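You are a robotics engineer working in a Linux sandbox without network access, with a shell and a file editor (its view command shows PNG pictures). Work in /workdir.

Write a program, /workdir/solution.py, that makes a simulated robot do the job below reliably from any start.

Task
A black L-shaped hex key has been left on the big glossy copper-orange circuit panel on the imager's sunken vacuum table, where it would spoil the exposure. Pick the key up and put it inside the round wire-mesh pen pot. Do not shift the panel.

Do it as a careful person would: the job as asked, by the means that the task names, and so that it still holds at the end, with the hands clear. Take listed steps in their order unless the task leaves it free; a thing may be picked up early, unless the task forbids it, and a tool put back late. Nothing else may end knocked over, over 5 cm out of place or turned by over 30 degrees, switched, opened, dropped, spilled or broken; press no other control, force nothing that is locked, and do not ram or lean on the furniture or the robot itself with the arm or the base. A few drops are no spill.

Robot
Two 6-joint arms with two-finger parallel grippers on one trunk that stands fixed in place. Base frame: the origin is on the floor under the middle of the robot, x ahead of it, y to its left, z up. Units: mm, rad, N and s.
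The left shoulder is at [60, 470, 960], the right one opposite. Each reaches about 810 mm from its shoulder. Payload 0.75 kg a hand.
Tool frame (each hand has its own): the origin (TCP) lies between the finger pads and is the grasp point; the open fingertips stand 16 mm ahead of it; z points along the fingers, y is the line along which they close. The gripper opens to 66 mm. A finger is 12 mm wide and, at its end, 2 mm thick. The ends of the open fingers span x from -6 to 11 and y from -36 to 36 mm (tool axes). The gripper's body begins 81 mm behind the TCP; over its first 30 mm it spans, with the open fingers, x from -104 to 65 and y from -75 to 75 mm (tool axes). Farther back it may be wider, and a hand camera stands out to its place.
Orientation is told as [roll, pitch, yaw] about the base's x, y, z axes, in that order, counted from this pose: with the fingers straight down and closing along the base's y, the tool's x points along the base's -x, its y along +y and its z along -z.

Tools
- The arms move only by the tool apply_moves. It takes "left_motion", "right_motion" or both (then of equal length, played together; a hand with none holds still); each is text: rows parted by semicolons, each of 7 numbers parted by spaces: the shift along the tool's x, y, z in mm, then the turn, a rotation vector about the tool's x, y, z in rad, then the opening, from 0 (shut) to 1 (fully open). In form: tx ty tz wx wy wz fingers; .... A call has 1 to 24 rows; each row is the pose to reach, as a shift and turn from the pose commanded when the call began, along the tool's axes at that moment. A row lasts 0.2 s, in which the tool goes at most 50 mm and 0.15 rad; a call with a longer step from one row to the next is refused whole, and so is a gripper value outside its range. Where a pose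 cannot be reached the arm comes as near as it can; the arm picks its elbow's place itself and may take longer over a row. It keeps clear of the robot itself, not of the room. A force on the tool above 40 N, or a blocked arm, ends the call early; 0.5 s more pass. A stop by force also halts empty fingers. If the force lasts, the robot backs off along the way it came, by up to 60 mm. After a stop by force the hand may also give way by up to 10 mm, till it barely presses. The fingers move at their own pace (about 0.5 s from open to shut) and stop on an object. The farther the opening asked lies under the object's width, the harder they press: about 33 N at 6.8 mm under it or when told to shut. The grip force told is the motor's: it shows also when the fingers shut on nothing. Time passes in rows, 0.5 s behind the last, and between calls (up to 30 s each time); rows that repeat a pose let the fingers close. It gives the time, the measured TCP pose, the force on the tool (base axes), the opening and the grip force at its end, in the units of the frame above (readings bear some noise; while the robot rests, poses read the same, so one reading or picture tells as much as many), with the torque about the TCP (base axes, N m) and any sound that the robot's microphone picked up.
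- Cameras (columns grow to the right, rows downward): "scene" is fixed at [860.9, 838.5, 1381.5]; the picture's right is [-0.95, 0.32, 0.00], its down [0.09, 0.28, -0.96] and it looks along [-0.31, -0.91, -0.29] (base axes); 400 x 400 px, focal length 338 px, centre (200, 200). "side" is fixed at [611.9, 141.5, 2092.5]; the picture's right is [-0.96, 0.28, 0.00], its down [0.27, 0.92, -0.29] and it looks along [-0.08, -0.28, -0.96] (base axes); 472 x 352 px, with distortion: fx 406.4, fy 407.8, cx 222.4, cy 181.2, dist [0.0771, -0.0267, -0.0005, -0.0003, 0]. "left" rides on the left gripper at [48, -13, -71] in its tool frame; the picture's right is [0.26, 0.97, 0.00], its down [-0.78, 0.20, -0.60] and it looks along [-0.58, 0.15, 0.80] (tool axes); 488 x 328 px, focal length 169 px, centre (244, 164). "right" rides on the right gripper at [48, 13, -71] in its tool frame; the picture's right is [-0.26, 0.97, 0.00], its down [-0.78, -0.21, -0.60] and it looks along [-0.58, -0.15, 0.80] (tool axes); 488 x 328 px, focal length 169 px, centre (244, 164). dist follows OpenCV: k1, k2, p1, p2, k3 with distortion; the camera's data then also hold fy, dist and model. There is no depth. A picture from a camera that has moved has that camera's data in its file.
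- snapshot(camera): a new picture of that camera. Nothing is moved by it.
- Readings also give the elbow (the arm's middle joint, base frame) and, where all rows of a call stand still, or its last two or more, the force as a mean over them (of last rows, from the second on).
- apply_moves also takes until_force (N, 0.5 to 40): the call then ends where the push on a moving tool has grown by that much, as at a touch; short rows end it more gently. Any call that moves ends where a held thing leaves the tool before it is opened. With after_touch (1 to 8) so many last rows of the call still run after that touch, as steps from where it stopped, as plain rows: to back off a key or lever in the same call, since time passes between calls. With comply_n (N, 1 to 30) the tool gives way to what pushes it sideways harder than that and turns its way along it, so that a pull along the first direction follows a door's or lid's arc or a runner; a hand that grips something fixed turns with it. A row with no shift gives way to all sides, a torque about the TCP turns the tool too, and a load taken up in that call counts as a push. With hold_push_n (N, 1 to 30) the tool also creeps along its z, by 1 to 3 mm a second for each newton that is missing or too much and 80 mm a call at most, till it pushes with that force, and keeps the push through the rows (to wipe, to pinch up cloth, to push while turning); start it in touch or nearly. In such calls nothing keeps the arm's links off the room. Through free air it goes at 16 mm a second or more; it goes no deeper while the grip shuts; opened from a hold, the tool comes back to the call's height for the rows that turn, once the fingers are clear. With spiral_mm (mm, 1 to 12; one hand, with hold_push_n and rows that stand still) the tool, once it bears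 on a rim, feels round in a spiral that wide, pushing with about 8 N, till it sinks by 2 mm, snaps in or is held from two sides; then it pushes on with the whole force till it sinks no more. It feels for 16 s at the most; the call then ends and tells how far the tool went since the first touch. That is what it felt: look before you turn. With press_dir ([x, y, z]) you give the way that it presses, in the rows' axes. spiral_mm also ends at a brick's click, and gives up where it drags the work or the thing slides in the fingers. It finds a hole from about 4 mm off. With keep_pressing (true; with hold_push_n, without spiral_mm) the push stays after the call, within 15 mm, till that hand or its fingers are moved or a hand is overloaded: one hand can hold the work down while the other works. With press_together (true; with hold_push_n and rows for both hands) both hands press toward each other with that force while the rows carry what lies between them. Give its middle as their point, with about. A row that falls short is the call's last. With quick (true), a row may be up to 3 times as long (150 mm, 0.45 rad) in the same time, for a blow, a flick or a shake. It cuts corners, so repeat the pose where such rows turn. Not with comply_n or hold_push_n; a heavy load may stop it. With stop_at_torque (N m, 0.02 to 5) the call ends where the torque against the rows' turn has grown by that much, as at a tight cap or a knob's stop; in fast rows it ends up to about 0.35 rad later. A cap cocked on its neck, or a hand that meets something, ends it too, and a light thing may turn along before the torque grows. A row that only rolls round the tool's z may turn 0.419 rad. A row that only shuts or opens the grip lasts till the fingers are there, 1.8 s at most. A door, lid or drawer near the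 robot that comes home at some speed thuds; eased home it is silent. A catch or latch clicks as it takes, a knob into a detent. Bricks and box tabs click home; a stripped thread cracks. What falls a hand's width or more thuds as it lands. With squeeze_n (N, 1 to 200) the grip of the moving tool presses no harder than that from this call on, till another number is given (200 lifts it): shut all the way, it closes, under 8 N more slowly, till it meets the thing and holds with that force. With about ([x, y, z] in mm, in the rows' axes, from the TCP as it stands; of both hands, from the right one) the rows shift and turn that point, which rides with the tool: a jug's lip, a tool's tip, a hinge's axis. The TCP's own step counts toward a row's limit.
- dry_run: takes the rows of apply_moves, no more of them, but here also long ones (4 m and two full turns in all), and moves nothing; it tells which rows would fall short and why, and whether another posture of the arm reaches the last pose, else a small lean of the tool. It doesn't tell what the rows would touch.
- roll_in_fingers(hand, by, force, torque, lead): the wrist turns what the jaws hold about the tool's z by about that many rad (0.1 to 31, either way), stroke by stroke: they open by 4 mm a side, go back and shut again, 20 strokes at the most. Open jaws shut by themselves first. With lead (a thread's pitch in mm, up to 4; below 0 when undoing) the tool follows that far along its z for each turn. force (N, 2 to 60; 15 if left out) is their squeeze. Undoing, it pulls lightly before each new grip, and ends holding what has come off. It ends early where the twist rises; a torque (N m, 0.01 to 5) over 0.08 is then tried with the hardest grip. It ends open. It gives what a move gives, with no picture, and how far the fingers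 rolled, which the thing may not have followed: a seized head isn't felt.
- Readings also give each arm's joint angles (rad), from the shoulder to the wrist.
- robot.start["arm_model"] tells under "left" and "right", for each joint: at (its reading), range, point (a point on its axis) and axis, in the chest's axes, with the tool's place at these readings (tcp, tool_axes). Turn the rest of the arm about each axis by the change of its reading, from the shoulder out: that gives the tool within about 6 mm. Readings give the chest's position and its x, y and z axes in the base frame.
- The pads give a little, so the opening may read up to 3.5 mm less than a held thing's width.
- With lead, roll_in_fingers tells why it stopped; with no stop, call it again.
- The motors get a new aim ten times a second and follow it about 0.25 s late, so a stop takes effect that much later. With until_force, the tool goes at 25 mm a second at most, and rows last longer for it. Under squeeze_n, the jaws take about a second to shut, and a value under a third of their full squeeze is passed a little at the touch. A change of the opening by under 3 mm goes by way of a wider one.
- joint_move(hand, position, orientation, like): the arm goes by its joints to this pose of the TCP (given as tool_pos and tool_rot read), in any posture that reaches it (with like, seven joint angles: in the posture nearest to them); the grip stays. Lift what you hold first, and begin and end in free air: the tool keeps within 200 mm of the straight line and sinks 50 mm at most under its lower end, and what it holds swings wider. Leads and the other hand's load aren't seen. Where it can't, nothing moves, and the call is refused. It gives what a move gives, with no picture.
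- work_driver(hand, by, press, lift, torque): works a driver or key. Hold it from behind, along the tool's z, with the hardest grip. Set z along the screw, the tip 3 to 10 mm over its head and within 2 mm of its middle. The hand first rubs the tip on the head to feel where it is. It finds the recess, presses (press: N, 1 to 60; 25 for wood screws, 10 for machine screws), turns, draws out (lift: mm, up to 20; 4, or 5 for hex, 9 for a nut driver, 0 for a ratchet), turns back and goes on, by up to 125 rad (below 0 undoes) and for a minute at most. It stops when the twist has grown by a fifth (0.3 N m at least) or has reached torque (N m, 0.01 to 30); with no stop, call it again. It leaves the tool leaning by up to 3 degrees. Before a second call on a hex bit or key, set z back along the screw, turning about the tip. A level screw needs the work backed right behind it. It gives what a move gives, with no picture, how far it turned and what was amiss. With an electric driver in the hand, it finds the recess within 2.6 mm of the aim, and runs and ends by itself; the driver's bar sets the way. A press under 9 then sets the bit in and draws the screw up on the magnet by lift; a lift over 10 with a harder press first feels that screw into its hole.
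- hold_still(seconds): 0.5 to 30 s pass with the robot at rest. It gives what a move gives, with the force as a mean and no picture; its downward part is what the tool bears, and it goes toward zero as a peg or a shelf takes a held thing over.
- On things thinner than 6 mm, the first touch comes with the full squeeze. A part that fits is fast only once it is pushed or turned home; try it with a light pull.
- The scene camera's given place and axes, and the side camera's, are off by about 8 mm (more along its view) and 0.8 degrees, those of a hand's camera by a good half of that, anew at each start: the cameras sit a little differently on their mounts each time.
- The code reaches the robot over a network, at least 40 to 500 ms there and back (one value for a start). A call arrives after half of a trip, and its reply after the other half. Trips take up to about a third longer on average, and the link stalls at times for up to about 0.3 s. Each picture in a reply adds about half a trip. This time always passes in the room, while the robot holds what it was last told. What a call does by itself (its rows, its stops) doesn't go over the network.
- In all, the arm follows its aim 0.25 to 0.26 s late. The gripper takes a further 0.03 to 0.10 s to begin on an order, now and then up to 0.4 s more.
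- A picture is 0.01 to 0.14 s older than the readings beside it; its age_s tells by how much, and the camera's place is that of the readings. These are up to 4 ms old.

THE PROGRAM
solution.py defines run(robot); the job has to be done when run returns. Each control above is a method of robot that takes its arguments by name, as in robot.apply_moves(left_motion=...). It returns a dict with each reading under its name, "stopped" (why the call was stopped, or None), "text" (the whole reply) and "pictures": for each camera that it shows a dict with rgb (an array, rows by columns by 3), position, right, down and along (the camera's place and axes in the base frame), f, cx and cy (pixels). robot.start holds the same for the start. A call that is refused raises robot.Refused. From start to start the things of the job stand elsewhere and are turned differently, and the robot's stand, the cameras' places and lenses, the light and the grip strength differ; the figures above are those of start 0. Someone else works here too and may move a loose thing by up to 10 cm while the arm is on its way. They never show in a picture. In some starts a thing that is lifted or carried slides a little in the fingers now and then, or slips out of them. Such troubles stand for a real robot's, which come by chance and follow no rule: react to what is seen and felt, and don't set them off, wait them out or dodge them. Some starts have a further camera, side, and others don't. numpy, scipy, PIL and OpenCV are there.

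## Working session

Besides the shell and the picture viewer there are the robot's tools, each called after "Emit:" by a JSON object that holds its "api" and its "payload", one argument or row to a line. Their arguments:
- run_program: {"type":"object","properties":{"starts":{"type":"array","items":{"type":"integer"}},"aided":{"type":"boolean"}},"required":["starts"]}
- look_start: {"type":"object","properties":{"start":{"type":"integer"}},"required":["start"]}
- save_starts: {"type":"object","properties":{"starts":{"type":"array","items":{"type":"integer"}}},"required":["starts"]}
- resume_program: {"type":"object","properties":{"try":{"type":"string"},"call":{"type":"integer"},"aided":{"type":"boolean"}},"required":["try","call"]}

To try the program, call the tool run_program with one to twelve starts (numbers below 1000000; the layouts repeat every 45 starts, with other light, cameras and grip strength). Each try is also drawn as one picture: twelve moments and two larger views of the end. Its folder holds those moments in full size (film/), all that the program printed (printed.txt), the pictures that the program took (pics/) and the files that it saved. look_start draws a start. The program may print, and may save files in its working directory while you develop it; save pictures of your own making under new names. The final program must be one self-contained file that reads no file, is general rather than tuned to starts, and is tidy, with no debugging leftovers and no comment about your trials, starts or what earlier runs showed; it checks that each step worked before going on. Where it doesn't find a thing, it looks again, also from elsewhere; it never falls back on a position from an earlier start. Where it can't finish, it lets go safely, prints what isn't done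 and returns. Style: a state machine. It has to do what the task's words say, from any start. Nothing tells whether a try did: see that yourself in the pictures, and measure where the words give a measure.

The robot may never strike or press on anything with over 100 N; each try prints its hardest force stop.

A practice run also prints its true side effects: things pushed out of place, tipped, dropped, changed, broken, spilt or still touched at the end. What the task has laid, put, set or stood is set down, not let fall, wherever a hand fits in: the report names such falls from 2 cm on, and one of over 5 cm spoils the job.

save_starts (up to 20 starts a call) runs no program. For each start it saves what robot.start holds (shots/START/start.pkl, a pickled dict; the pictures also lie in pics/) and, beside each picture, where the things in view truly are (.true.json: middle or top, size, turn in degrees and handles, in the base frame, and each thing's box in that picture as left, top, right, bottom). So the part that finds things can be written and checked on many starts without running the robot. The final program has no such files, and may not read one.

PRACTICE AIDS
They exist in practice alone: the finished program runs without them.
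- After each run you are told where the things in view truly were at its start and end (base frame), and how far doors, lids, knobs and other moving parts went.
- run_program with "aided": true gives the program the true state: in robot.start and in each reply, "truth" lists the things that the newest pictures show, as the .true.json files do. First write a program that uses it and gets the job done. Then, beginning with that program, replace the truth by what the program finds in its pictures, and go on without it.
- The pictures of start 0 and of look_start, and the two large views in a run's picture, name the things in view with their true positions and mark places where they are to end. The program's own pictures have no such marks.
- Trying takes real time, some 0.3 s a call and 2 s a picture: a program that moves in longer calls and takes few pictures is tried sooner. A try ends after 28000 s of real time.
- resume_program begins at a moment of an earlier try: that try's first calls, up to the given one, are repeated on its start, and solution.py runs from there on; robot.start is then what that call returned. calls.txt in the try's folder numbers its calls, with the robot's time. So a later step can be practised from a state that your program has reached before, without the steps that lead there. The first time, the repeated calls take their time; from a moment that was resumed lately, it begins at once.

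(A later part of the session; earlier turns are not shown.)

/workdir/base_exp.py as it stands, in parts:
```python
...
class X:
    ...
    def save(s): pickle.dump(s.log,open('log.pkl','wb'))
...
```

```bash
cd /workdir && cat src/p2_arm.py src/p3_plan.py
```

```text
# ---------------------------------------------------------------------------- the arms

FINGERS_DOWN = np.diag([-1.0, 1.0, -1.0])
EMPTY_WIDTH = 1.5


def leaning(azimuth, lean):
    """Tool axes with the fingers leaning towards an azimuth and the camera underneath."""
    return turn(UP * azimuth) @ turn([0, -lean, 0]) @ FINGERS_DOWN


class Blocked(Exception):
    """A move could not be made as planned."""


class Slipped(Exception):
    """The key has left the fingers."""


class Arm:
    """One arm. Poses are those of the fingertips (TIP), with the tool's true axes."""

    def __init__(self, robot, name):
        self.robot, self.name = robot, name
        self.sign = 1 if name == "left" else -1
        start = self.reading = robot.start
        model = start["arm_model"][name]
        points = np.array(model["point"])
        self.shoulder = start["chest position"] + points[1] @ np.array(start["chest axes"])
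        self.links = np.linalg.norm(np.diff([*points[[1, 3, 5]], model["tcp"]], axis=0), axis=1)
        self.tilt = np.eye(3)           # true axes = tilt @ axes as read
        self.aim_tcp, self.aim_axes = self.read_pose()
        self.opening = 1.0
        self.holding = False
        camera = View(start["pictures"][name])
        self.drawn_mount = self.mount = (camera.position - self.aim_tcp) @ self.aim_axes
        self.camera_axes = self.aim_axes.T @ camera.axes
        self.brightest = start["pictures"][name]["rgb"]     # of all pictures with open fingers
        self.last_look = None

    def read_pose(self):
        axes = Rotation.from_euler("xyz", self.reading[self.name + "_tool_rot"]).as_matrix()
        return np.array(self.reading[self.name + "_tool_pos"], float), axes @ FINGERS_DOWN

    @property
    def tip(self):
        tcp, axes = self.read_pose()
        return tcp + axes @ TIP

    @property
    def axes(self):
        return self.tilt @ self.read_pose()[1]

    @property
    def aim(self):
        return self.aim_tcp + self.aim_axes @ TIP

    @property
    def width(self):
        return self.reading[self.name + "_width"]

    @property
    def support(self):
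        return self.reading[self.name + "_contact_force"][2]

    def joints(self, tcp, axes):
        """Base yaw, upper arm and forearm pitch and the three wrist angles; NaN out of reach."""
        upper, fore, hand = self.links
        x, y, z = axes.T
        wrist = tcp - hand * z - self.shoulder
        span = np.linalg.norm(wrist, axis=-1)
        span = np.where((200 < span) & (span < upper + fore - 1), span, np.nan)
        yaw = np.arctan2(wrist[..., 1], wrist[..., 0])
        pitch = np.arccos(wrist[..., 2] / span)
        lift = pitch - np.arccos((span ** 2 + upper ** 2 - fore ** 2) / (2 * span * upper))
        dip = pitch + np.arccos((span ** 2 + fore ** 2 - upper ** 2) / (2 * span * fore))
        sin, cos = np.sin(dip)[..., None], np.cos(dip)[..., None]
        ahead, below = heading(yaw) * sin + UP * cos, heading(yaw) * cos - UP * sin
        return np.stack([yaw, lift, dip, np.arctan2(heading(yaw + np.pi / 2) @ z, below @ z),
                         np.arccos((ahead @ z).clip(-1, 1)), np.arctan2(ahead @ y, -ahead @ x)], -1)

    def ease(self, tip, axes):
        """How far (rad) poses keep the arm from its limits; below zero they are out of reach."""
        read = self.tilt.T @ axes
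        q = np.moveaxis(self.joints(tip - read @ TIP, read), -1, 0)
        spare = np.min([q[2] - q[1] - 0.4, 1.38 - q[1], 2.2 - abs(q[3]), q[4] - 0.2, 2.15 - q[4],
                        2.95 - abs(q[5])], axis=0)
        return np.nan_to_num(spare, nan=-1.0)

    def path(self, tip, axes, speed):
        """Tool poses on a straight line, turning the way that the wrist's joints allow."""
        axes = self.tilt.T @ axes
        tcp = tip - axes @ TIP
        q0, q1 = self.joints(self.aim_tcp, self.aim_axes), self.joints(tcp, axes)
        if np.isnan(q1).any():
            raise Blocked("the pose is out of the %s arm's reach" % self.name)
        share = np.linspace(0, 1, 41)[:, None]
        if np.isnan(q0).any() or np.abs(q1 - q0).max() < 0.3:
            turns = self.aim_axes @ turn(share * rotvec(self.aim_axes.T @ axes))
        else:
            q = q0 + share * (q1 - q0)
            turns = (Rotation.from_euler("ZY", q[:, [0, 2]])
                     * Rotation.from_euler("ZYZ", q[:, 3:])).as_matrix()
        swing = np.linalg.norm(rotvec(turns[:-1].transpose(0, 2, 1) @ turns[1:]), axis=1).max() * 40
        count = int(np.ceil(max(np.linalg.norm(tcp - self.aim_tcp) / speed,
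                                swing / min(0.1, speed / 150), 1)))
        steps = np.ones(count) if count < 3 else np.r_[0.5, np.ones(count - 1), 0.5]
        shares = np.cumsum(steps) / steps.sum()
        blend = Slerp(share[:, 0], Rotation.from_matrix(turns))
        return [(self.aim + s * (tip - self.aim) - m @ TIP, m)
                for s, m in zip(shares, blend(shares.clip(0, 1)).as_matrix())]

    def play(self, poses):
        for first in range(0, len(poses), 24):
            batch = poses[first:first + 24]
            rows = [np.r_[(tcp - self.aim_tcp) @ self.aim_axes, rotvec(self.aim_axes.T @ axes),
                          self.opening] for tcp, axes in batch]
            motion = "; ".join(" ".join("%.5f" % v for v in row) for row in rows)
            self.reading = self.robot.apply_moves(**{self.name + "_motion": motion})
            self.aim_tcp, self.aim_axes = batch[-1]
            stopped = self.reading["stopped"] or ""
            if stopped:
                self.aim_tcp, self.aim_axes = self.read_pose()
            if "left the tool" in stopped or self.holding and self.width < EMPTY_WIDTH:
                raise Slipped
            if stopped:
                raise Blocked(stopped)

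    def move(self, tip, axes=None, speed=30.0):
        """Moves the aim, by speed mm a row. The soft arm comes to rest near it."""
        axes = self.tilt @ self.aim_axes if axes is None else axes
        self.play(self.path(np.array(tip, float), axes, speed))

    def set_opening(self, width):
        self.opening = min(width / FULL_WIDTH, 1.0)
        self.play([(self.aim_tcp, self.aim_axes)] * 3)

    def look(self, yaw):
        """A new view of the hand's camera, placed by its true mount and the room's edges."""
        picture = self.robot.snapshot(camera=self.name)["pictures"][self.name]
        if self.width > FULL_WIDTH - 0.5:
            self.calibrate_mount(picture)
        view = View(picture)
        view.position, view.axes = self.mount, self.camera_axes
        for side in (-1, 1):
            for solid in (FINGER, CARRIAGE):
                view.hide((solid + [0, max(self.width, 0) / 2, 0]) * [1, side, 1])
        tcp, read = self.read_pose()
        doubt = 0.05
        if self.last_look is not None:
            moved = (np.linalg.norm(tcp - self.last_look[0]) / 400
                     + np.linalg.norm(rotvec(self.last_look[1].T @ read)))
            doubt = min(doubt, 0.02 + 0.06 * moved)
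        self.last_look = tcp, read
        view.axes = self.tilt @ read @ self.camera_axes
        change = tilt_error(view, yaw, doubt)
        self.tilt, view.axes = change @ self.tilt, change @ view.axes
        view.position = self.tip + self.axes @ (self.mount - TIP)
        return view

    def calibrate_mount(self, picture):
        self.brightest = np.maximum(self.brightest, picture["rgb"])
        view = View(dict(picture, rgb=self.brightest))
        view.position, view.axes = self.drawn_mount, self.camera_axes
        mount = mount_from_fingertips(view)
        if mount is not None:
            self.mount = mount


# ---------------------------------------------------------------------------- planning

GRASP_WIDTH, SNUG_WIDTH, RELEASE_WIDTH = 34.0, 8.5, 12.0
UPRIGHT_LEAN = np.radians(45)       # of the hand that will turn the key upright
CARRY_Z = COUNTER_Z + 35
VIEW_Z = COUNTER_Z + POT_HEIGHT + 50
SAFE_Z = COUNTER_Z + POT_HEIGHT + 90
MIN_EASE = 0.1
# Where to pinch (on the long leg or not, how far from the bend), and how awkward that is.
LIFTING_GRIPS = {(True, 32): 0.0, (False, 22): 0.0, (True, 17): 0.7, (True, 55): 0.7, (True, 80): 1.2}


def fingers(width):
    """Points along the fingers' edges, from the fingertips, in tool axes."""
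    edges = np.linspace(FINGER[:4], FINGER[4:], 23).reshape(-1, 3) + [0, width / 2, 0]
    return np.vstack([edges, edges * [1, -1, 1]]) - TIP


OPEN_FINGERS = fingers(GRASP_WIDTH)[::9]
HAND = np.vstack([BODY - TIP, OPEN_FINGERS])


class Counter:
    """The pale counter top: a strip in front of the sunken bed, and a wide part left of it."""
    CELL = 5.0

    def __init__(self, views):
        """Sets the edges so that they enclose what the views show as pale, and little else."""
        self.ground = ground_grid(WORKSPACE, self.CELL, COUNTER_Z)
        votes, seen = np.zeros((2,) + self.ground.shape[:2])
        for view in views:
            green = sample(view.green, view.project(self.ground))
            ray = view.position - self.ground
            shown = np.isfinite(green) & (unit(ray)[..., 2] > 0.4)
            if shown.sum() > 50:
                weight = shown / np.linalg.norm(ray, axis=-1)
                pale = green > 0.8 * np.percentile(green[shown], 90)
                votes += weight * (pale - 0.5)
                seen += weight
        within = (votes / seen.clip(1e-9))[::-1].cumsum(0)[::-1].cumsum(1)
        darkest = np.minimum.accumulate(np.minimum.accumulate(within[::-1], 0)[::-1], 1)
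        narrowest = int(70 / self.CELL)
        worth = within[:-narrowest, narrowest:] - darkest[narrowest:, :-narrowest]
        i, j = np.unravel_index(worth.argmax(), worth.shape)
        beds = within[i + narrowest:, :j + 1]
        k, m = np.unravel_index(beds.argmin(), beds.shape)
        half = np.array([-0.5, 0.5]) * self.CELL
        self.corner = self.ground[i, j + narrowest, :2] + half          # front left
        self.bed_corner = self.ground[i + narrowest + k, m, :2] + half

    def from_brink(self, points):
        """How far points lie inside the station's outer edges."""
        return ((points[..., :2] - self.corner) * [1, -1]).min(-1)

    def from_bed(self, points):
        """How far points lie outside the bed; negative in it."""
        out = (points[..., :2] - self.bed_corner) * [-1, 1]
        return np.linalg.norm(out.clip(0), axis=-1) + out.max(-1).clip(max=0)

    def margin(self, points):
        return np.minimum(self.from_brink(points), self.from_bed(points))

    def inland(self, points):
        """The points, moved to the strip's middle line, or well onto the wide part."""
        middle = (self.corner[0] + self.bed_corner[0]) / 2 + 5
        beyond = (points[..., 1] - self.bed_corner[1]).clip(0)
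        x = points[..., 0].clip(middle + np.minimum(beyond / 2, 30), middle + 2 * beyond)
        return np.stack([x, points[..., 1], points[..., 2]], -1)

    def at_bed_frame(self, points):
        """Whether any of the points lies by the bed's frame, whose dark gaps look like a key."""
        return bool((abs(self.from_bed(points) + 20) < 25).any())

    def level(self, points):
        return np.where(self.from_bed(points) < 0, PANEL_Z, COUNTER_Z)

    def in_bed(self, key):
        """Whether fingers that take the key will stand in the bed."""
        return key.pitch != 0 if key.astride else self.level(key.middle).max() < COUNTER_Z


@dataclass
class Grasp:
    """A pinch across one leg, with the fingers leaning along that leg."""
    arm: Arm
    on_long_leg: bool
    place: float        # along the leg, from the bend
    towards: int        # 1: the fingers point at the leg's free end; -1: at the bend
    lean: float         # of the fingers, while the key lies flat
    skew: float = 0.0   # how far the closing fingers will swing the key round
    upright: bool = False

    def leg(self, key):
        return key.long_way if self.on_long_leg else key.short_way

    def gripped(self, key):
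        """The key as it lies once the fingers have closed on it."""
        swung = replace(key, yaw=key.yaw + self.skew)
        return replace(swung, bend=key.bend + (self.leg(key) - self.leg(swung)) * self.place)

    def pose(self, key):
        """The fingertips' place on the surface under the key, and the hand's axes."""
        key = self.gripped(key)
        way, lean = unit(self.leg(key) * [1, 1, 0]) * self.towards, self.lean + self.towards * key.pitch
        raised = (self.place - KEY_LONG * (key.pitch < 0)) * np.sin(key.pitch)
        behind, ahead = (3 + raised) * np.tan(lean), (3 + raised) / np.tan(lean)
        pad_middle = (min(12 / np.cos(lean) - behind, ahead) - behind) / 2
        tip = key.bend + self.leg(key) * self.place - way * pad_middle - UP * (KEY_RADIUS + raised)
        return tip, leaning(np.arctan2(way[1], way[0]), lean)

    def stations(self, key):
        """The fingertips' places on the way in, from which the camera sees the key."""
        tip, axes = self.pose(key)
        return [tip - 70 * axes[:, 2] + UP * 35, tip - 30 * axes[:, 2] + UP * 15, tip]

    def freedom(self, way, axes, pot):
        """From 1 where reach and room by the pot are ample to 0 where the hand cannot pass."""
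        hand = HAND @ axes.T
        gap = pot.gap(way[..., None, :] + hand[hand[:, 2] < 175])
        return np.minimum(self.arm.ease(way, axes) / 0.35, (gap - 12) / 40).min(0)

    def comfort(self, key, pot, counter):
        """Likewise for taking the key or laying it down, which needs footing and headroom too."""
        tip, axes = self.pose(key)
        freedom = self.freedom(np.stack(self.stations(key) + [tip + UP * 60]), axes, pot)
        hand = HAND @ axes.T
        sunken = counter.in_bed(key)
        low = tip[..., None, :] + (hand if sunken else hand[:len(BODY)])
        over_counter = low[..., 2] - tip[..., None, 2] - sunken * (COUNTER_Z - PANEL_Z)
        headroom = np.maximum(over_counter, -counter.margin(low)).min(-1)
        footing = counter.margin(tip) * (-1 if sunken else 1)
        return np.min([freedom, (headroom - 8) / 12, footing / 15], axis=0).clip(-1, 1)


def upright_grasps(arm):
    return [Grasp(arm, True, UPRIGHT_GRIP, -1, UPRIGHT_LEAN + np.radians(more), skew, True)
            for skew in (0, -0.15, 0.15) for more in (0, -6, 5)]


def lifting_grasps(arms, key):
    """A key that is not flat is taken by its long leg; a propped one, near its foot."""
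    grips = [(on_long_leg, place) for on_long_leg, place in LIFTING_GRIPS if (on_long_leg or key.flat)
             and (place - KEY_LONG * (key.pitch < 0)) * np.sin(key.pitch) < 17]
    return [Grasp(arm, *grip, towards, lean, skew) for arm in arms for grip in grips for towards in (1, -1)
            for lean in np.radians(np.arange(19, 53, 3)) if 0.15 < lean + towards * key.pitch < 0.95
            for skew in (0, -0.2, 0.2, -0.4, 0.4)]


def relay_places(key, taker, pot, counter):
    """For each turn of the key, the safe places on the counter, with their comfort.

    With a taker, only those from which that arm can turn the key upright.
    """
    spots = counter.ground[::2, ::2].reshape(-1, 3) + UP * KEY_RADIUS
    spots = spots[(counter.margin(spots) > 10) & (np.linalg.norm(spots - pot.base, axis=1) < 500)]
    for swing in np.radians(np.arange(-180, 180, 10)):
        laid = Key(spots, key.yaw + swing, key.side)
        points = laid.points()
        comfort = np.min([(counter.from_brink(points).min(-1) - 5) / 45,
                          counter.from_bed(points).min(-1) / 22, (pot.gap(points) - 25) / 60], axis=0)
        for slack in (-0.08, 0.08):
            live = comfort > 0
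            if taker and live.any():
                askew = Key(spots[live], laid.yaw + slack, key.side)
                comfort[live] = np.minimum(comfort[live],
                                           upright_grasps(taker)[0].comfort(askew, pot, counter))
        if (comfort > 0).any():
            yield replace(laid, bend=spots[comfort > 0]), comfort[comfort > 0]


def plan_relay(grasps, key, taker, pot, counter):
    """The best of these grasps and the key as it is to be laid on the counter, or None."""
    def awkwardness(grasp):
        return LIFTING_GRIPS[grasp.on_long_leg, grasp.place] + 0.4 * grasp.lean + 2 * abs(grasp.skew)

    places = list(relay_places(key, taker, pot, counter))
    best, best_worth = None, 0.0
    for grasp in sorted(grasps, key=awkwardness):
        needed = best_worth * np.exp(awkwardness(grasp))
        at_start = grasp.comfort(key, pot, counter) if needed < 1 else 0.0
        if at_start <= needed:
            continue
        held, hold = grasp.gripped(key), replace(grasp, skew=0.0)
        for laid, comfort in places:
            swing, shifts = laid.yaw - held.yaw, (laid.bend - held.bend) * [1, 1, 0]
            merit = comfort * np.exp(-awkwardness(grasp) - 0.05 * abs(swing)
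                                     - np.linalg.norm(shifts, axis=1) / 2000)
            worth = merit * at_start
            for to_go in (0.0, 0.33, 0.67):
                live = worth > best_worth
                if not live.any():
                    break
                carried = Key((laid.bend - to_go * shifts)[live], laid.yaw - to_go * swing, key.side)
                tips, axes = hold.pose(carried)
                there = (hold.freedom(tips[None] + UP * 35, axes, pot) if to_go
                         else hold.comfort(carried, pot, counter))
                worth[live] = np.minimum(worth[live], merit[live] * there)
            if worth.max() > best_worth:
                best, best_worth = (grasp, replace(laid, bend=laid.bend[worth.argmax()])), worth.max()
    return best


def stand_offset(axes, load):
    """The fingertips' offset from the pot's base with the key standing on its floor,
    and the room that then remains to the wall."""
    key, hand = load @ axes.T, fingers(RELEASE_WIDTH) @ axes.T
    height = POT_FLOOR + KEY_RADIUS - key[:, 2].min()
    inside = hand[hand[:, 2] + height < POT_HEIGHT + 2]
    rounded = (key[:, None] + KEY_RADIUS * heading(np.arange(8) * np.pi / 4)).reshape(-1, 3)
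    (x, y), radius = cv2.minEnclosingCircle(np.vstack([rounded, inside])[:, :2].astype(np.float32))
    return np.array([-x, -y, height]), POT_RADIUS - 1.5 - radius


def over_mouth(axes, load, pot, height):
    """The fingertips' place with the key's short leg centred at this height over the rim."""
    foot = load[[0, -1]] @ axes.T
    return pot.mouth + UP * (height + KEY_RADIUS - foot[:, 2].min()) - foot.mean(0) * [1, 1, 0]


def sighting_place(arm, axes, load, pot):
    """A place short of the pot from which the camera sees it past the fingertips."""
    sight = axes @ (TIP - arm.mount)
    near_edge = pot.base - POT_RADIUS * unit(axes[:, 0] * [1, 1, 0])
    return near_edge + sight * (over_mouth(axes, load, pot, 40) - near_edge)[2] / sight[2]


def low_way(arm, load, tip, axes, pot, counter):
    """Tool poses that take the held key to a pose, low and clear of the counter's edges,
    so that it would neither fall far nor off the counter."""
    tcps, reads = (np.array(part) for part in zip(*arm.path(tip, axes, 15)))
    rows = np.arange(len(tcps))
    points = (tcps + reads @ TIP)[:, None] + np.vstack([HAND, load]) @ (arm.tilt @ reads).transpose(0, 2, 1)
    middles = points[:, len(HAND):].mean(1)
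    leeway = 10 * np.minimum(rows + 1, rows[::-1])[:, None]
    aside = gaussian_filter1d(counter.inland(middles) - middles, 2, 0).clip(-leeway, leeway)
    by_pot = np.linalg.norm((points + aside[:, None] - pot.base)[..., :2], axis=-1) < POT_RADIUS + 40
    heights = tcps[:, 2] + (np.where(by_pot, pot.mouth[2] + 48, COUNTER_Z + 40) - points[..., 2]).max(1)
    heights[-1] = tcps[-1, 2]
    heights = (heights - 12 * abs(rows[:, None] - rows)).max(1).clip(arm.aim_tcp[2])
    lift = [(np.r_[arm.aim_tcp[:2], z], arm.aim_axes) for z in np.arange(arm.aim_tcp[2], heights[0], 12)]
    return lift[1:] + list(zip(np.c_[(tcps + aside)[:, :2], heights], reads))


def carrying_way(arm, load, tip, axes, pot, counter):
    """A low way to a pose by the pot. Where there is room, the key turns upright before it rises."""
    def bearing(point):
        return np.arctan2(*(point - arm.shoulder)[1::-1])

    for share in np.linspace(0.8, 0.0, 5):
        middle = counter.inland(arm.aim + share * (tip - arm.aim))
        for swing in np.array([1.0, 0.5, 1.5, 0.0]) * (bearing(middle) - bearing(tip)):
            upright = turn(UP * swing) @ axes
            key = load @ upright.T
            place = np.r_[(middle - key.mean(0))[:2], COUNTER_Z + 40 - key[:, 2].min()]
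            if arm.ease(place, upright) < MIN_EASE or pot.gap(place + HAND @ upright.T) < 45:
                continue
            turning, turned = low_way(arm, load, place, upright, pot, counter), copy(arm)
            turned.aim_tcp, turned.aim_axes = turning[-1]
            way = turning + low_way(turned, load, tip, axes, pot, counter)
            if (all((tcp + read @ TIP)[2] < place[2] + 15 for tcp, read in turning)
                    and all(arm.ease(tcp + read @ TIP, arm.tilt @ read) > -0.1 for tcp, read in way)):
                return way
    return low_way(arm, load, tip, axes, pot, counter)


def plan_insertion(arm, load, pot, counter):
    """The hand's axes over the pot and inside it, or None.

    Where the pot is far, the hand comes in flatter and rights itself on the way down.
    """
    best, best_worth = None, -25.0
    wrist_now = arm.joints(arm.aim_tcp, arm.aim_axes)[5]
    x, _, z = load[0] - load[5]
    leans, rolls = np.arctan2(-x, z) + np.radians(np.arange(-25, 12, 4)), np.radians(np.arange(-18, 19, 6))
    shapes = [(lean, roll) + stand_offset(turn([roll, 0, 0]) @ leaning(0, -lean), load)
              for lean in leans for roll in rolls]
    for lean, roll, offset, room in sorted(shapes, key=lambda shape: -shape[3]):
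        for azimuth in np.radians(np.arange(0, 360, 10)):
            spin = turn(UP * azimuth)
            tip, inside = pot.base + spin @ offset, spin @ turn([roll, 0, 0]) @ leaning(0, -lean)
            for flatter in (0.0, 0.15, 0.3, 0.45):
                worth = min(room, 12) - 12 * flatter
                if worth <= best_worth or arm.ease(tip, inside) < MIN_EASE:
                    break
                above = inside @ turn([0, flatter, 0])
                way = np.array([over_mouth(above, load, pot, 45), sighting_place(arm, above, load, pot)])
                ease = min(arm.ease(way, above).min(), arm.ease(tip + UP * 20, inside))
                twist = abs(arm.joints(tip - inside @ TIP, inside)[5] - wrist_now)
                worth -= (50 * max(0.3 - ease, 0) + 0.7 * np.nan_to_num(twist)
                          + 0.04 * (80 - counter.margin(way[1]).clip(-40, 80)))
                if ease > 0 and worth > best_worth:
                    best, best_worth = (above, inside), worth
    return best


def viewing_pose(arm, point, swing, steep):
    """A pose above the pot's height from which the fingers leave the point in view, or None."""
    away = point - arm.shoulder
    leans = np.radians([25, 32, 39, 46, 53, 60, 18, 11, 4])
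    for lean in np.sort(leans) if steep else leans:
        axes = leaning(np.arctan2(away[1], away[0]) + swing, lean)
        sight, camera = axes @ unit(np.array([-0.2, 0, 1])), axes @ (arm.mount - TIP)
        distance = max(240, (point[2] - camera[2] - VIEW_Z) / sight[2])
        tip = point - distance * sight - camera
        if arm.ease(tip, axes) > 0.2:
            return tip, axes
    return None


def way_up(arm, tip, axes, height):
    """Places from the tip up to a height, drawn inward where the arm would not reach them."""
    inward = np.arange(0, 200, 5)[:, None] * unit((arm.shoulder - tip) * [1, 1, 0])
    count = int(np.ceil((height - tip[2]) / 70))
    lines = [np.r_[tip[:2], z] + inward for z in np.linspace(tip[2], height, max(count, 0) + 1)[1:]]
    places = [line[np.argmax(arm.ease(line, axes) > MIN_EASE)] for line in lines]
    upright = sum(np.allclose(place[:2], tip[:2]) for place in places)
    return places[max(upright - 1, 0):]


def likeliest_places(sightings):
    """The places of things seen in several views, those with the most support first."""
    places = np.array([thing.middle for thing in sightings]).reshape(-1, 3)
    scores = np.array([max(thing.score, 0.0) for thing in sightings])
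    near = np.linalg.norm((places[:, None] - places)[..., :2], axis=-1) < 50
    while scores.any():
        group = near[(near @ scores ** 2 * (scores > 0)).argmax()] & (scores > 0)
        yield np.average(places[group], 0, scores[group] ** 2)
        scores[group] = 0
```

```bash
cd /workdir && cat src/p4_job.py; cat src/drop.py; cat lk.py say.py; ls runs/037*91*/ runs/037*91*/pics 2>/dev/null
```

```text
# ---------------------------------------------------------------------------- the job

RIM_SEEN = 0.35                         # the least contrast of the rim round the fingers
KEY_AREA = 90                           # the least that the key covers of the pot's floor
MAX_STEPS, MAX_SETBACKS = 80, 8


class GiveUp(Exception):
    """The job cannot be finished."""


def apart(one, other):
    return np.linalg.norm((one.middle - other.middle)[:2])


class Job:
    """The state machine. Each state does one step, checks it and returns the next state."""

    def __init__(self, robot):
        self.robot = robot
        self.arms = [Arm(robot, name) for name in HANDS]
        self.fixed_cameras = [name for name in robot.start["pictures"] if name not in HANDS]
        self.yaw = room_yaw(View(robot.start["pictures"]["scene"]))
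        self.overviews = []
        self.counter = self.pot = self.key = None
        self.lead = None                # where to look for the key first
        self.fallen = False             # whether it may have come to rest other than flat
        self.confirmed = False          # whether a new search found it where it had seemed lost
        self.grasp = self.laid = None   # the planned grasp, and where it will lay the key
        self.gripped = None             # the key's points, from the fingertips in tool axes
        self.swing = 0.0                # how far it has since swung in the fingers
        self.insertion = self.sighting = None
        self.missed_pot = False         # whether the pot has been missed with this grip
        self.setbacks, self.trouble = 0, None

    @property
    def holder(self):
        return next((arm for arm in self.arms if arm.holding), None)

    @property
    def load(self):
        return swung(self.gripped, self.swing)

    def nearest_arm(self, point):
        return min(self.arms, key=lambda arm: np.linalg.norm(arm.shoulder - point))

    # ---- moving

    def travel(self, arm, tip, axes, width=FULL_WIDTH):
        """Takes a hand to a pose, with the other one out of its way."""
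        for other in self.arms:
            if other is not arm:
                self.park(other)
        self.fly(arm, np.array(tip, float), axes, width)

    @staticmethod
    def fly(arm, tip, axes, width=FULL_WIDTH):
        """Takes a hand to a pose, over everything on the station. Empty fingers open to width."""
        for place in way_up(arm, arm.aim, arm.tilt @ arm.aim_axes, SAFE_Z + KEY_LONG * arm.holding):
            arm.move(place, None, 22)
        if not arm.holding:
            arm.opening = width / FULL_WIDTH
        way = way_up(arm, tip, axes, SAFE_Z)[::-1] + [tip]
        for place in way:
            arm.move(place, axes, 40 if place is way[0] and not arm.holding else 22)

    def park(self, arm):
        home = arm.shoulder + [240, 0, 200]
        if np.linalg.norm(arm.aim - home) > 40:
            self.fly(arm, home, leaning(0, 0))

    @staticmethod
    def settle(arm, tip, axes, rounds=2):
        """Moves until the fingertips themselves, not only their aim, are over the place."""
        arm.move(tip, axes, 15)
        for _ in range(rounds):
            miss = (tip - arm.tip) * [1, 1, 0]
            if np.linalg.norm(miss) > 2:
                arm.move(arm.aim + miss.clip(-8, 8), None, 10)

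    @staticmethod
    def rise(arm, height):
        """Raises the fingertips to a height; the soft arm hangs well under a rising aim."""
        for extra in (15, 3, 3):
            if arm.tip[2] < height - 4:
                goal = arm.aim[2] + height - arm.tip[2] + extra
                for place in way_up(arm, arm.aim, arm.tilt @ arm.aim_axes, goal):
                    arm.move(place, None, 10)

    @staticmethod
    def touch_down(arm, tip, doubt):
        """Lowers the hand until something bears it, then takes the weight off.

        The joints' friction also stalls the hand for a step or two, but without the force
        growing; a held key may give way without stalling it. Gives the aim at which it pressed.
        """
        drift = (arm.aim - arm.tip).clip(-4, 4) * [1, 1, 0]
        arm.move(tip + drift + UP * 12, None, 8)
        heights, free = [np.inf] * 3 + [arm.tip[2]], [arm.support]
        while arm.aim[2] > tip[2] - doubt - 25 and heights[-1] > tip[2] - doubt:
            miss = ((tip - arm.tip) * [0.5, 0.5, 0]).clip(-1.5, 1.5) * (heights[-1] > tip[2] + 8)
            arm.move(arm.aim + miss - UP * 2.5, None, 5)
            heights.append(arm.tip[2])
            if heights[-2] - heights[-1] > 1.5:
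                free.append(arm.support)
            stalled = len(free) > 1 and heights[-3] - heights[-1] < 1
            if arm.support - np.median(free) > (2.7 if stalled else 4) or heights[-5] - heights[-1] < 0.8:
                pressing = arm.aim
                arm.move(pressing + UP * 0.9 * max(heights[-1] - pressing[2], 5), None, 5)
                return pressing
        raise Blocked("nothing bears the hand where a surface should be")

    @staticmethod
    def close_in(arm, pressing):
        """Brings resting fingers up to the key just off the panel, so as not to drag that."""
        rest, resting = arm.tip, arm.aim
        while arm.tip[2] < rest[2] + 0.5 and arm.aim[2] < resting[2] + 30:
            drift = ((rest - arm.tip) * [0.5, 0.5, 0]).clip(-1.5, 1.5)
            arm.move(arm.aim + drift + UP * 2, None, 5)
        arm.set_opening(SNUG_WIDTH)
        arm.move(pressing + UP * 2, None, 4)
        arm.move(resting, None, 5)

    def set_down(self, laid):
        """Lays the held key flat on the surface, lets go and lifts the hand."""
        arm = self.holder
        tip, axes = self.grasp.pose(laid)
        hanging = KEY_SHORT * np.sin(self.key.droop - laid.droop)
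        self.rise(arm, CARRY_Z + hanging)
        arm.move(np.r_[tip[:2], arm.aim[2]], axes, 15)
        arm.look(self.yaw)
        arm.move(np.r_[tip[:2], CARRY_Z + hanging], axes, 12)
        self.touch_down(arm, tip + UP * hanging, 16 + hanging)
        arm.holding, self.key, self.lead = False, laid, laid.middle
        arm.set_opening(20)
        self.rise(arm, CARRY_Z)

    def return_key(self):
        tip, axes = self.grasp.pose(self.key)
        self.fly(self.holder, np.r_[tip[:2], CARRY_Z], axes)
        self.set_down(self.key)

    # ---- looking

    def look_at(self, point, swing, steep):
        """A hand camera's view of the point, or None where no hand gets to see it."""
        arm = self.holder or self.nearest_arm(point)
        pose = viewing_pose(arm, point, swing, steep)
        if pose is None:
            return None
        self.travel(arm, *pose)
        return arm.look(self.yaw)

    def places_to_look(self, lead, search):
        """The last known place, then what the wide views suggest, then the whole workspace.

        Likely places are looked at twice: aslant, then steeply, which sees behind edges.
        """
        if lead is not None:
            yield from ((lead, False), (lead, True))
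        views = [View(self.robot.snapshot(camera=name)["pictures"][name]) for name in self.fixed_cameras]
        views += self.overviews * (lead is None)
        likely = list(likeliest_places([thing for view in views for thing in search(view, REACHABLE)]))
        scan = list(ground_grid(REACHABLE, 170, COUNTER_Z)[1:, 1:].reshape(-1, 3) - [85, 85, 0])
        middle = lead if lead is not None else likely[0] if likely else scan[0]
        scan.sort(key=lambda point: np.linalg.norm(point - middle))
        yield from ((point, steep) for steep in (False, True) for point in likely[:3])
        yield from ((point, True) for point in scan)

    def seek(self, lead, search, earlier=()):
        """Looks at one place after another until a find is clear, in one view or in several."""
        earlier = list(earlier)
        for point, steep in self.places_to_look(lead, search):
            for swing in (0.0, 0.5, -0.3):
                view = self.look_at(point, swing - 0.5 * steep, steep)
                finds = search(view, box_around(point, 160)) if view else []
                finds = [find for find in finds if find.score > FAINT]
                for find in finds:
                    backing = sum(other.score - FAINT for other in earlier if apart(find, other) < 20)
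                    if find.score + backing > SURE:
                        return find
                earlier += finds
                if not finds or finds[0].score < SEEN:
                    break
                point = finds[0].middle
        return None

    def keys_in(self, view, box):
        return search_key(view, box, self.counter, self.fallen)

    def refit_key(self, view, shift):
        """The key in a new view: where it was, unless it shows better somewhere near."""
        key = fit_key(view, self.key, shift, 7.0)
        if self.fallen and not key.astride:
            key = best_posture(view, key, self.counter)
        if key.score < SEEN:
            for other in self.keys_in(view, box_around(key.middle, 160))[:1]:
                lost, elsewhere = key.score < FAINT, apart(other, key) > 20
                if other.score > SEEN and lost and not elsewhere or other.score > SURE and elsewhere:
                    return other
        return key

    def key_has_moved(self, key):
        return key.side != self.key.side or np.abs(key.points() - self.key.points()).max() > 22

    # ---- states

    def survey(self):
        """Each hand's camera looks over its half of the station."""
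        self.overviews = []
        for arm in self.arms:
            for x, z, lean in ((300, 1150, 0), (460, 1130, 18)):
                self.travel(arm, [x, arm.sign * 190, z], leaning(0, np.radians(lean)))
                self.overviews.append(arm.look(self.yaw))
        self.counter = Counter(self.overviews)
        return self.find_pot

    def find_pot(self):
        """Finds the pot, or makes sure that it still stands where it was."""
        pot = self.seek(self.pot and self.pot.middle, search_pot, [self.pot] if self.pot else [])
        if pot is None:
            raise GiveUp("the pen pot was not found")
        self.pot = pot
        if self.holder:
            return self.sight_pot
        return self.choose_grasp if self.key else self.find_key

    def find_key(self):
        key = self.seek(self.lead, self.keys_in)
        if key is None:
            raise GiveUp("the hex key was not found")
        self.confirmed = self.key is not None and not self.key_has_moved(key)
        self.key, self.lead = key, key.middle
        return self.choose_grasp

    def choose_grasp(self):
        """Takes the key for the pot if it lies right for that; else plans to lay it so."""
        taker, self.insertion = self.nearest_arm(self.pot.base), None
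        if self.counter.margin(self.key.middle) > 0 and not self.key.astride:
            for self.grasp in upright_grasps(taker):
                if self.grasp.comfort(self.key, self.pot, self.counter) > 0.15:
                    return self.approach
        grasps = lifting_grasps(self.arms, self.key)
        for next_hand in (taker, None):
            plan = plan_relay(grasps, self.key, next_hand, self.pot, self.counter)
            if plan is not None:
                self.grasp, self.laid = plan
                return self.approach
        raise Blocked("no hand can take the key where it lies")

    def approach(self):
        """Steers the open fingers in by sight."""
        grasp, arm = self.grasp, self.grasp.arm
        self.travel(arm, grasp.stations(self.key)[0], grasp.pose(self.key)[1], GRASP_WIDTH)
        for step, shift in enumerate((8, 3, 3)):
            if step:
                self.settle(arm, grasp.stations(self.key)[1], grasp.pose(self.key)[1], 1)
            key = self.refit_key(arm.look(self.yaw), shift)
            moved = self.key_has_moved(key)
            if key.score < (SEEN if moved else FAINT):
                if not self.confirmed:
                    return self.find_key
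                if moved:
                    continue
            self.key, self.lead = key, key.middle
            if moved:
                return self.choose_grasp
            if not key.gauged:
                self.key = replace(key, level=key.bend[2] - KEY_RADIUS, gauged=True)
        return self.pinch

    def pinch(self):
        """Sets the fingertips on the surface on both sides of the key and closes them."""
        grasp, arm = self.grasp, self.grasp.arm
        tip, axes = grasp.pose(self.key)
        self.settle(arm, np.r_[tip[:2], arm.aim[2] - 8], axes, 1)
        pressing = self.touch_down(arm, tip, 14)
        misjudged = arm.tip[2] - tip[2] - KEY_RADIUS
        if abs(misjudged) > 8:
            bend = self.key.bend + UP * misjudged
            self.key = replace(self.key, bend=bend, level=bend[2] - KEY_RADIUS)
            return self.approach
        key = self.refit_key(arm.look(self.yaw), 2)
        if key.score > SEEN and self.key_has_moved(key):
            self.key, self.lead = key, key.middle
            self.rise(arm, CARRY_Z)
            return self.choose_grasp
        if self.counter.in_bed(self.key):
            self.close_in(arm, pressing)
        arm.set_opening(0)
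        if not EMPTY_WIDTH < arm.width < 3 * KEY_RADIUS:
            raise Blocked("the fingers did not close on the key")
        self.key, self.grasp = grasp.gripped(self.key), replace(grasp, skew=0.0)
        self.gripped, self.swing = (self.key.points() - tip) @ axes, 0.0
        arm.holding, self.fallen = True, not self.key.flat
        self.confirmed = self.missed_pot = False
        self.rise(arm, CARRY_Z)
        return self.carry_to_pot if grasp.upright else self.lay_down

    def lay_down(self):
        """Lays the key on the counter and checks that it lies there."""
        arm = self.holder
        self.set_down(self.laid)
        arm.move(self.grasp.stations(self.key)[0], None, 20)
        key = self.refit_key(arm.look(self.yaw), 6)
        if key.score < SEEN:
            return self.find_key
        self.key, self.lead = key, key.middle
        return self.find_pot

    def plan_for_pot(self):
        """Plans the way into the pot, and gives the pose from which to sight it."""
        self.insertion = plan_insertion(self.holder, self.load, self.pot, self.counter)
        if self.insertion is None:
            raise GiveUp("the hand cannot reach into the pot")
        return sighting_place(self.holder, self.insertion[0], self.load, self.pot), self.insertion[0]

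    def after_miss(self, retry):
        """The pot is tried for twice with one grip; then the key is gripped afresh."""
        missed_before, self.missed_pot = self.missed_pot, True
        return self.put_back if missed_before else retry

    def carry_to_pot(self):
        """Turns the key upright and brings it to just short of the pot."""
        arm = self.holder
        arm.play(carrying_way(arm, self.load, *self.plan_for_pot(), self.pot, self.counter))
        return self.sight_pot

    def sight_pot(self):
        """Measures the pot from the hand that holds the key."""
        arm = self.holder
        place, axes = self.plan_for_pot()
        self.rise(arm, place[2] - 10)
        arm.move(np.r_[place[:2], max(place[2], arm.aim[2])], axes, 15)
        self.sighting = arm.look(self.yaw)
        found = search_pot(self.sighting, box_around(self.pot.base, 130))
        if not found or found[0].score < FAINT:
            return self.after_miss(self.find_pot)
        moved = apart(found[0], self.pot) > 25
        self.pot = found[0]
        return self.sight_pot if moved else self.sight_load

    def sight_load(self):
        """Brings the key over the pot and checks that it hangs as the plan takes it to."""
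        arm, above = self.holder, self.insertion[0]
        self.settle(arm, np.r_[over_mouth(above, self.load, self.pot, 0)[:2], arm.aim[2]], above, 0)
        view = arm.look(self.yaw)
        view.position, view.axes = arm.mount - TIP, arm.camera_axes
        view.green = np.maximum(view.green, self.sighting.green)    # dark only what rides along
        view.red = np.maximum(view.red, self.sighting.red)
        swing = swing_in_fingers(view, self.gripped)
        if abs(swing - self.swing) < 0.12:
            return self.stand_in_pot
        self.swing = swing
        return self.sight_pot

    def stand_in_pot(self):
        """Lowers the key's short leg through the mouth to the floor, and lets go."""
        arm, pot = self.holder, self.pot
        above, inside = self.insertion
        likely = swung(self.gripped, max(self.swing, 0.1))      # a slight swing does not show
        self.settle(arm, over_mouth(above, likely, pot, 20), above)
        self.settle(arm, over_mouth(above, likely, pot, -15), above, 1)
        self.settle(arm, pot.base + stand_offset(inside, self.load)[0] + UP * 30, inside, 1)
        pot = fit_rim(arm.look(self.yaw), pot)
        if pot.score < RIM_SEEN:
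            return self.after_miss(self.sight_pot)
        self.touch_down(arm, pot.base + stand_offset(arm.axes, self.load)[0], 20)
        arm.holding, self.lead, self.fallen = False, pot.base, True
        arm.set_opening(RELEASE_WIDTH)
        self.rise(arm, pot.mouth[2] + 50)
        return self.check

    def check(self):
        """Looks down into the pot for the key."""
        arm, above = self.grasp.arm, self.insertion[0]
        over_pot = over_mouth(above, self.load, self.pot, 10)
        for place in (over_pot, (over_pot + sighting_place(arm, above, self.load, self.pot)) / 2):
            self.travel(arm, place, above)
            view = arm.look(self.yaw)
            for pot in search_pot(view, box_around(self.pot.base, 130))[:1]:
                shows = pot.score > FAINT or apart(pot, self.pot) < 20
                if shows and key_in_pot(view, pot) > KEY_AREA:
                    return None
        return self.find_key

    def put_back(self):
        """Lays the key where it was taken, to be gripped afresh."""
        self.return_key()
        self.count_setback("the key missed the pot's mouth", 4)
        return self.find_pot

    def recover(self):
        """After a slip or a blocked move: frees the hands and takes the job up again."""
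        for arm in self.arms:
            if not arm.holding and arm.opening * FULL_WIDTH < RELEASE_WIDTH:
                arm.set_opening(max(arm.width + 6, RELEASE_WIDTH))
            self.rise(arm, CARRY_Z)
        self.count_setback(self.trouble)
        if self.holder:
            return self.sight_pot if self.grasp.upright else self.lay_down
        if self.pot is None:
            return self.survey
        by_pot = self.insertion is not None and self.pot.gap(self.lead[None]) < 60
        return self.check if by_pot else self.find_key

    # ---- running

    def count_setback(self, reason, weight=1):
        self.setbacks += weight
        if self.setbacks > MAX_SETBACKS:
            raise GiveUp(reason)

    def work(self):
        state = self.survey
        for _ in range(MAX_STEPS):
            try:
                state = state()
            except Slipped:
                if self.holder:
                    self.lead = np.r_[self.holder.tip[:2], COUNTER_Z]
                    self.holder.holding, self.fallen = False, True
                state, self.trouble = self.recover, "the key keeps slipping from the fingers"
            except (Blocked, self.robot.Refused) as trouble:
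                state, self.trouble = self.recover, str(trouble)
            if state is None:
                return
        raise GiveUp("the key would not go into the pot")

    def clear_hands(self):
        """Puts a key that is still held back where it was taken, and parks both arms."""
        if self.holder:
            self.return_key()
        for arm in self.arms:
            self.park(arm)


def run(robot):
    job = Job(robot)
    try:
        job.work()
        print("The hex key stands in the pen pot.")
    except GiveUp as reason:
        print("Not done: the hex key is not in the pen pot; %s." % reason)
    try:
        job.clear_hands()
    except (Blocked, Slipped, robot.Refused) as trouble:
        print("Not done: the arms are not parked. %s" % trouble)

_lay = Job.lay_down
def lay_down(job):
    if getattr(job, '_dropped', False): return _lay(job)
    job._dropped = True
    arm = job.holder; rng = np.random.default_rng(int(abs(job.key.bend[0] * 1000 + job.key.bend[1] * 77)))
    for _ in range(3000):
        yaw = rng.choice([0, np.pi]) + rng.uniform(-0.7, 0.7)
        k = Key(np.zeros(3), yaw, job.key.side)
        cg = np.array([job.counter.bed_corner[0] + rng.uniform(1, 16), job.key.middle[1] + rng.uniform(-60, 30), COUNTER_Z + 3])
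        k.bend = cg - k.long_way * 33 - k.short_way * 5
        tip, axes = job.grasp.pose(k)
        if arm.ease(tip + UP * 20, axes) > 0.15 and job.pot.gap(tip + HAND @ axes.T) > 40: break
    arm.move(np.r_[tip[:2], arm.aim[2]], axes, 15)
    arm.move(tip + UP * 14, axes, 8)
    arm.holding = False; arm.set_opening(30); arm.holding = True
    arm.holding = False; job.rise(arm, CARRY_Z); job.robot.snapshot(camera='scene'); arm.holding = True
    _say('DROPPED', _kt())
    raise Slipped
Job.lay_down = lay_down
from vw import *
ims=[];lab=[]
for spec in sys.argv[1:]:
    run,ts=spec.split(':'); V=[e for e in views(run) if e['cam'] in HANDS]
    for t in map(float,ts.split(',')):
        e=min(V,key=lambda e:abs(e['t']-t))
        k=e['truth']['large hex key']; c=e['v'].project(np.array(k['centre'],float)).round().astype(int).clip(0,[487,327])
        im=np.pad(draw(e,2),((140,140),(140,140),(0,0)))
        ims.append(im[2*c[1]+20:2*c[1]+260,2*c[0]:2*c[0]+280]); lab.append('%s %.0f'%(run[9:],e['t']))
    print(k)
sheet(ims,4,labels=lab)
import sys,re; from lv import load
L=load(sys.argv[1]); pat=sys.argv[2] if len(sys.argv)>2 else '.'; t=0
for n,a,r in L:
    t=r.get('t',t)
    if r.get('stopped'): print(t,'STOPPED',r['stopped'])
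    if n=='note' and a[0]=='say' and re.search(pat,a[1]): print('%.0f'%t,re.sub(r"'name': 'large hex key', |'size': \[96.0, 38.0, 6.0\], |, 'box.*",'',a[1]))
runs/037_start91/:
calls.txt
film
film.png
log.pkl
pics
printed.txt
solution.py

runs/037_start91/pics:
000_left.json
000_left.png
000_right.json
000_right.png
000_scene.json
000_scene.png
000_side.json
000_side.png
002_left.json
002_left.png
004_left.json
004_left.png
008_right.json
008_right.png
010_right.json
010_right.png
011_scene.json
011_scene.png
012_side.json
012_side.png
017_left.json
017_left.png
018_scene.json
018_scene.png
019_side.json
019_side.png
026_right.json
026_right.png
031_right.json
031_right.png
037_right.json
037_right.png
040_right.json
040_right.png
042_right.json
042_right.png
056_right.json
056_right.png
076_scene.json
076_scene.png
081_right.json
081_right.png
086_right.json
086_right.png
087_scene.json
087_scene.png
088_side.json
088_side.png
093_right.json
093_right.png
098_right.json
098_right.png
104_left.json
104_left.png
110_right.json
110_right.png
115_right.json
115_right.png
121_left.json
121_left.png
127_right.json
127_right.png
131_right.json
131_right.png
136_right.json
136_right.png
140_right.json
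140_right.png
145_right.json
145_right.png
151_left.json
151_left.png
155_left.json
155_left.png
161_right.json
161_right.png
165_right.json
165_right.png
170_right.json
170_right.png
174_right.json
174_right.png
180_left.json
180_left.png
186_right.json
186_right.png
191_left.json
191_left.png
196_left.json
196_left.png
200_left.json
200_left.png
204_left.json
204_left.png
209_left.json
209_left.png
213_left.json
213_left.png
```

```bash
cd /workdir && python3 say.py 037_start91 | cut -c1-220 | tail -40; python3 - <<'E'
from PIL import Image
ims=[Image.open('/workdir/runs/037_start91/pics/%s.png'%n).resize((976,656),Image.LANCZOS) for n in ('081_right','086_right')]
W=Image.new('RGB',(976,1312)); W.paste(ims[0],(0,0)); W.paste(ims[1],(0,656)); W.save('/workdir/v/a.png')
E
```

```text
63 refit [ 565. -183.  872.] 90 -1 s0.52 TRUE [582.0, -130.0, 877.0] yaw -90.0 tilt 0
63 STATE pinch
74 touched [ 2.8 -0.4  3. ] F [-6.6, -4.1, 2.4]
74 refit [ 563. -183.  875.] 92 -1 s0.48 TRUE [582.0, -130.0, 877.0] yaw -90.0 tilt 0
81 lifted [0.6 0.6 0.1]
86 STATE lay_down
99 DROPPED TRUE [377.0, -167.0, 876.0] yaw 79.0 tilt 0
99 EXC lay_down Slipped()
99 STATE recover
99 STATE find_key
107 search_key 1.2s near [ 408. -132.  869.] 254 -1 s0.30|[378.  12. 880.] 356 +1 s0.06|[369.  47. 905.] 269 +1 s0.02|[376. -22. 877.] 4 -1 s-0.08|[438. -13. 874.] 354 +1 s-0.38
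113 search_key 1.4s near [373.  19. 865.] 1 -1 s0.36|[377. -15. 873.] 267 +1 s0.29|[374.  14. 871.] 268 +1 s0.25|[494. -50. 877.] 2 -1 s0.12|[372.  74. 873.] 271 +1 s-0.05
113 search_key 2.6s wide [ 259. -297.  903.] 84 +1 s0.26|[ 385. -119.  880.] 87 -1 s0.15|[486. -25. 877.] 358 -1 s0.02|[ 217. -509.  904.] 62 +1 s-0.21|[ 243. -523.  902.] 68 -1 s-0.46
113 search_key 3.0s wide [362.  -9. 877.] 3 +1 s0.09|[ 259. -155.  901.] 303 -1 s0.06|[ 300. -126.  904.] 296 -1 s0.05|[360.  38. 877.] 2 -1 s0.04|[365.  25. 877.] 355 -1 s-0.12
125 search_key 1.7s near [ 367. -310.  903.] 266 +1 s0.16|[ 404. -340.  871.] 263 -1 s-0.01|[ 371. -345.  904.] 263 -1 s-0.03|[ 356. -204.  876.] 356 -1 s-0.22|[ 375. -337.  872.] 356 -1 s-0.27
132 search_key 1.5s near [ 409. -134.  868.] 249 -1 s0.32|[378. -22. 879.] 360 -1 s0.18|[383.  43. 876.] 355 -1 s0.09|[383.   7. 880.] 265 +1 s0.06|[380.  11. 874.] 3 -1 s-0.00
142 search_key 1.4s near [378.  29. 875.] 268 -1 s0.27|[378.   9. 874.] 357 -1 s0.20|[377.  27. 870.] 1 -1 s0.12|[379. -25. 874.] 5 +1 s0.10|[ 416. -176.  873.] 113 +1 s-0.07
151 search_key 1.6s near [ 382. -141.  897.] 262 +1 D s0.36|[ 382. -141.  898.] 262 +1 D s0.35|[ 366. -219.  903.] 177 -1 s0.05|[375. -44. 878.] 278 +1 s0.04|[ 358. -137.  877.] 5 -1 s-0.17
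157 search_key 1.2s near [378. -21. 879.] 3 +1 s0.22|[461. -17. 878.] 265 +1 s0.20|[378.  13. 876.] 357 -1 s0.14|[456. -21. 878.] 4 -1 s0.04|[427.   6. 877.] 4 +1 s-0.15
168 search_key 1.1s near [ 372. -131.  875.] 94 -1 s0.31|[372.  11. 883.] 270 +1 s0.24|[375. -13. 880.] 265 +1 s0.23|[370.   3. 869.] 2 -1 s0.14|[ 366. -165.  875.] 86 -1 s0.06
178 search_key 1.1s near [405. -22. 878.] 4 +1 s0.07|[504. -21. 876.] 4 -1 s0.07|[412.   6. 874.] 4 +1 s-0.06|[405.  38. 874.] 355 -1 s-0.08|[687.  14. 871.] 184 -1 s-0.34
183 search_key 1.2s near [386. -21. 878.] 3 +1 s0.15|[389. -19. 877.] 96 -1 s0.09|[420. -21. 876.] 4 -1 s0.08|[389.  38. 872.] 357 -1 s0.06|[386.   5. 878.] 4 +1 s0.04
189 search_key 1.3s near [ 372. -357.  876.] 265 +0 s0.28|[ 366. -406.  877.] 9 -1 s0.23|[ 366. -405.  877.] 8 -1 s0.23|[455. -50. 877.] 271 +1 s0.22|[ 375. -396.  903.] 172 +1 s0.20
195 search_key 1.6s near [ 380. -151.  901.] 261 +1 D s0.43|[ 377. -181.  905.] 158 +1 s0.11|[ 373. -213.  902.] 177 -1 s0.02|[ 393. -184.  873.] 339 -1 s0.01|[ 391. -154.  876.] 3 -1 s0.01
201 search_key 1.2s near [ 404. -131.  874.] 259 -1 s0.35|[ 366. -143.  906.] 271 +1 s0.14|[ 396. -132.  878.] 4 -1 s-0.03|[ 409. -102.  880.] 256 +1 s-0.05|[375. -96. 876.] 267 +1 s-0.15
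211 search_key 1.2s near [372. -16. 878.] 269 +1 s0.28|[369.   2. 874.] 4 -1 s0.23|[371.   6. 875.] 267 +1 s0.20|[401. -19. 878.] 260 -1 s0.06|[398.   8. 882.] 4 -1 s0.01
216 search_key 1.1s near [215.  61. 906.] 350 -1 s0.20|[373.  34. 882.] 271 -1 s0.12|[402. 177. 899.] 0 +1 s0.09|[374.  34. 880.] 358 -1 s0.06|[366.  43. 902.] 178 +1 s-0.09
227 search_key 1.1s near [657. -18. 875.] 277 -1 s0.14|[561. -24. 877.] 4 +1 s0.07|[618. -25. 878.] 3 -1 s-0.01|[565.   2. 876.] 4 +1 s-0.02|[588.  33. 877.] 355 -1 s-0.27
232 search_key 1.1s near [ 626. -123.  874.] 5 -1 s0.23|[ 655. -379.  878.] 37 -1 s0.18|[ 680. -380.  874.] 179 +1 s0.11|[ 629. -108.  881.] 264 +1 s0.09|[ 628. -146.  874.] 357 +1 s0.05
238 search_key 1.1s near [ 374. -563.  884.] 91 +0 s0.24|[ 372. -568.  877.] 91 +0 s0.22|[ 374. -556.  885.] 4 +1 s0.21|[ 479. -617.  882.] 72 +1 s0.17|[ 467. -494.  875.] 88 -1 s0.17
243 search_key 1.0s near [ 236. -529.  900.] 353 +1 s0.32|[ 196. -502.  902.] 6 -1 s0.31|[ 238. -495.  902.] 357 -1 s0.30|[ 196. -475.  904.] 9 -1 s0.24|[ 200. -531.  904.] 9 +1 s0.23
252 search_key 1.3s near [674. -29. 878.] 11 -1 s0.16|[570. -12. 880.] 187 +1 s0.13|[806. -26. 875.] 175 +1 s0.11|[ 562. -108.  876.] 81 +1 s0.07|[552.   5. 874.] 2 -1 s-0.02
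263 search_key 1.0s near [ 575. -492.  873.] 184 +1 s0.13|[ 542. -559.  869.] 185 +1 s0.07|[ 562. -556.  874.] 184 +1 s0.05|[ 506. -556.  873.] 355 -1 s0.04|[ 772. -559.  872.] 184 +1 s-0.26
272 search_key 1.0s near [514. 131. 905.] 117 +1 s0.24|[487. 193. 908.] 196 +1 s0.13|[389. 192. 904.] 250 +1 s0.10|[494. 185. 897.] 281 -1 s0.06|[383. 179. 889.] 346 -1 s0.02
278 search_key 1.0s near [242. 288. 909.] 276 -1 s0.35|[477. 140. 897.] 143 -1 s0.28|[207. 210. 906.] 12 -1 s0.24|[420. 175. 910.] 95 -1 s0.13|[515. 170. 901.] 178 -1 s0.12
284 search_key 1.0s near [672. 471. 907.] 279 +1 s0.22|[673. 387. 902.] 187 -1 s0.17|[638. 404. 903.] 293 +1 s0.14|[677. 388. 899.] 11 +1 s0.13|[682.  86. 903.] 123 +1 s0.10
290 search_key 1.0s near [569. 474. 901.] 347 +1 s0.25|[452. 461. 904.] 254 +1 s0.21|[530. 483. 901.] 276 -1 s0.19|[498. 482. 903.] 272 +1 s0.15|[500. 462. 906.] 178 -1 s0.12
295 search_key 1.1s near [232. 370. 898.] 29 +1 s0.24|[201. 278. 902.] 352 -1 s0.22|[207. 371. 899.] 358 -1 s0.20|[206. 340. 899.] 353 +1 s0.19|[221. 398. 905.] 19 -1 s0.13
302 search_key 1.1s near [611. 463. 899.] 353 +1 s0.31|[631. 462. 902.] 259 +1 s0.17|[629. 464. 903.] 255 +1 s0.17|[663. 462. 904.] 273 -1 s0.14|[781. 488. 903.] 267 -1 s-0.01
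302 EXC find_key GiveUp('the hex key was not found')
```

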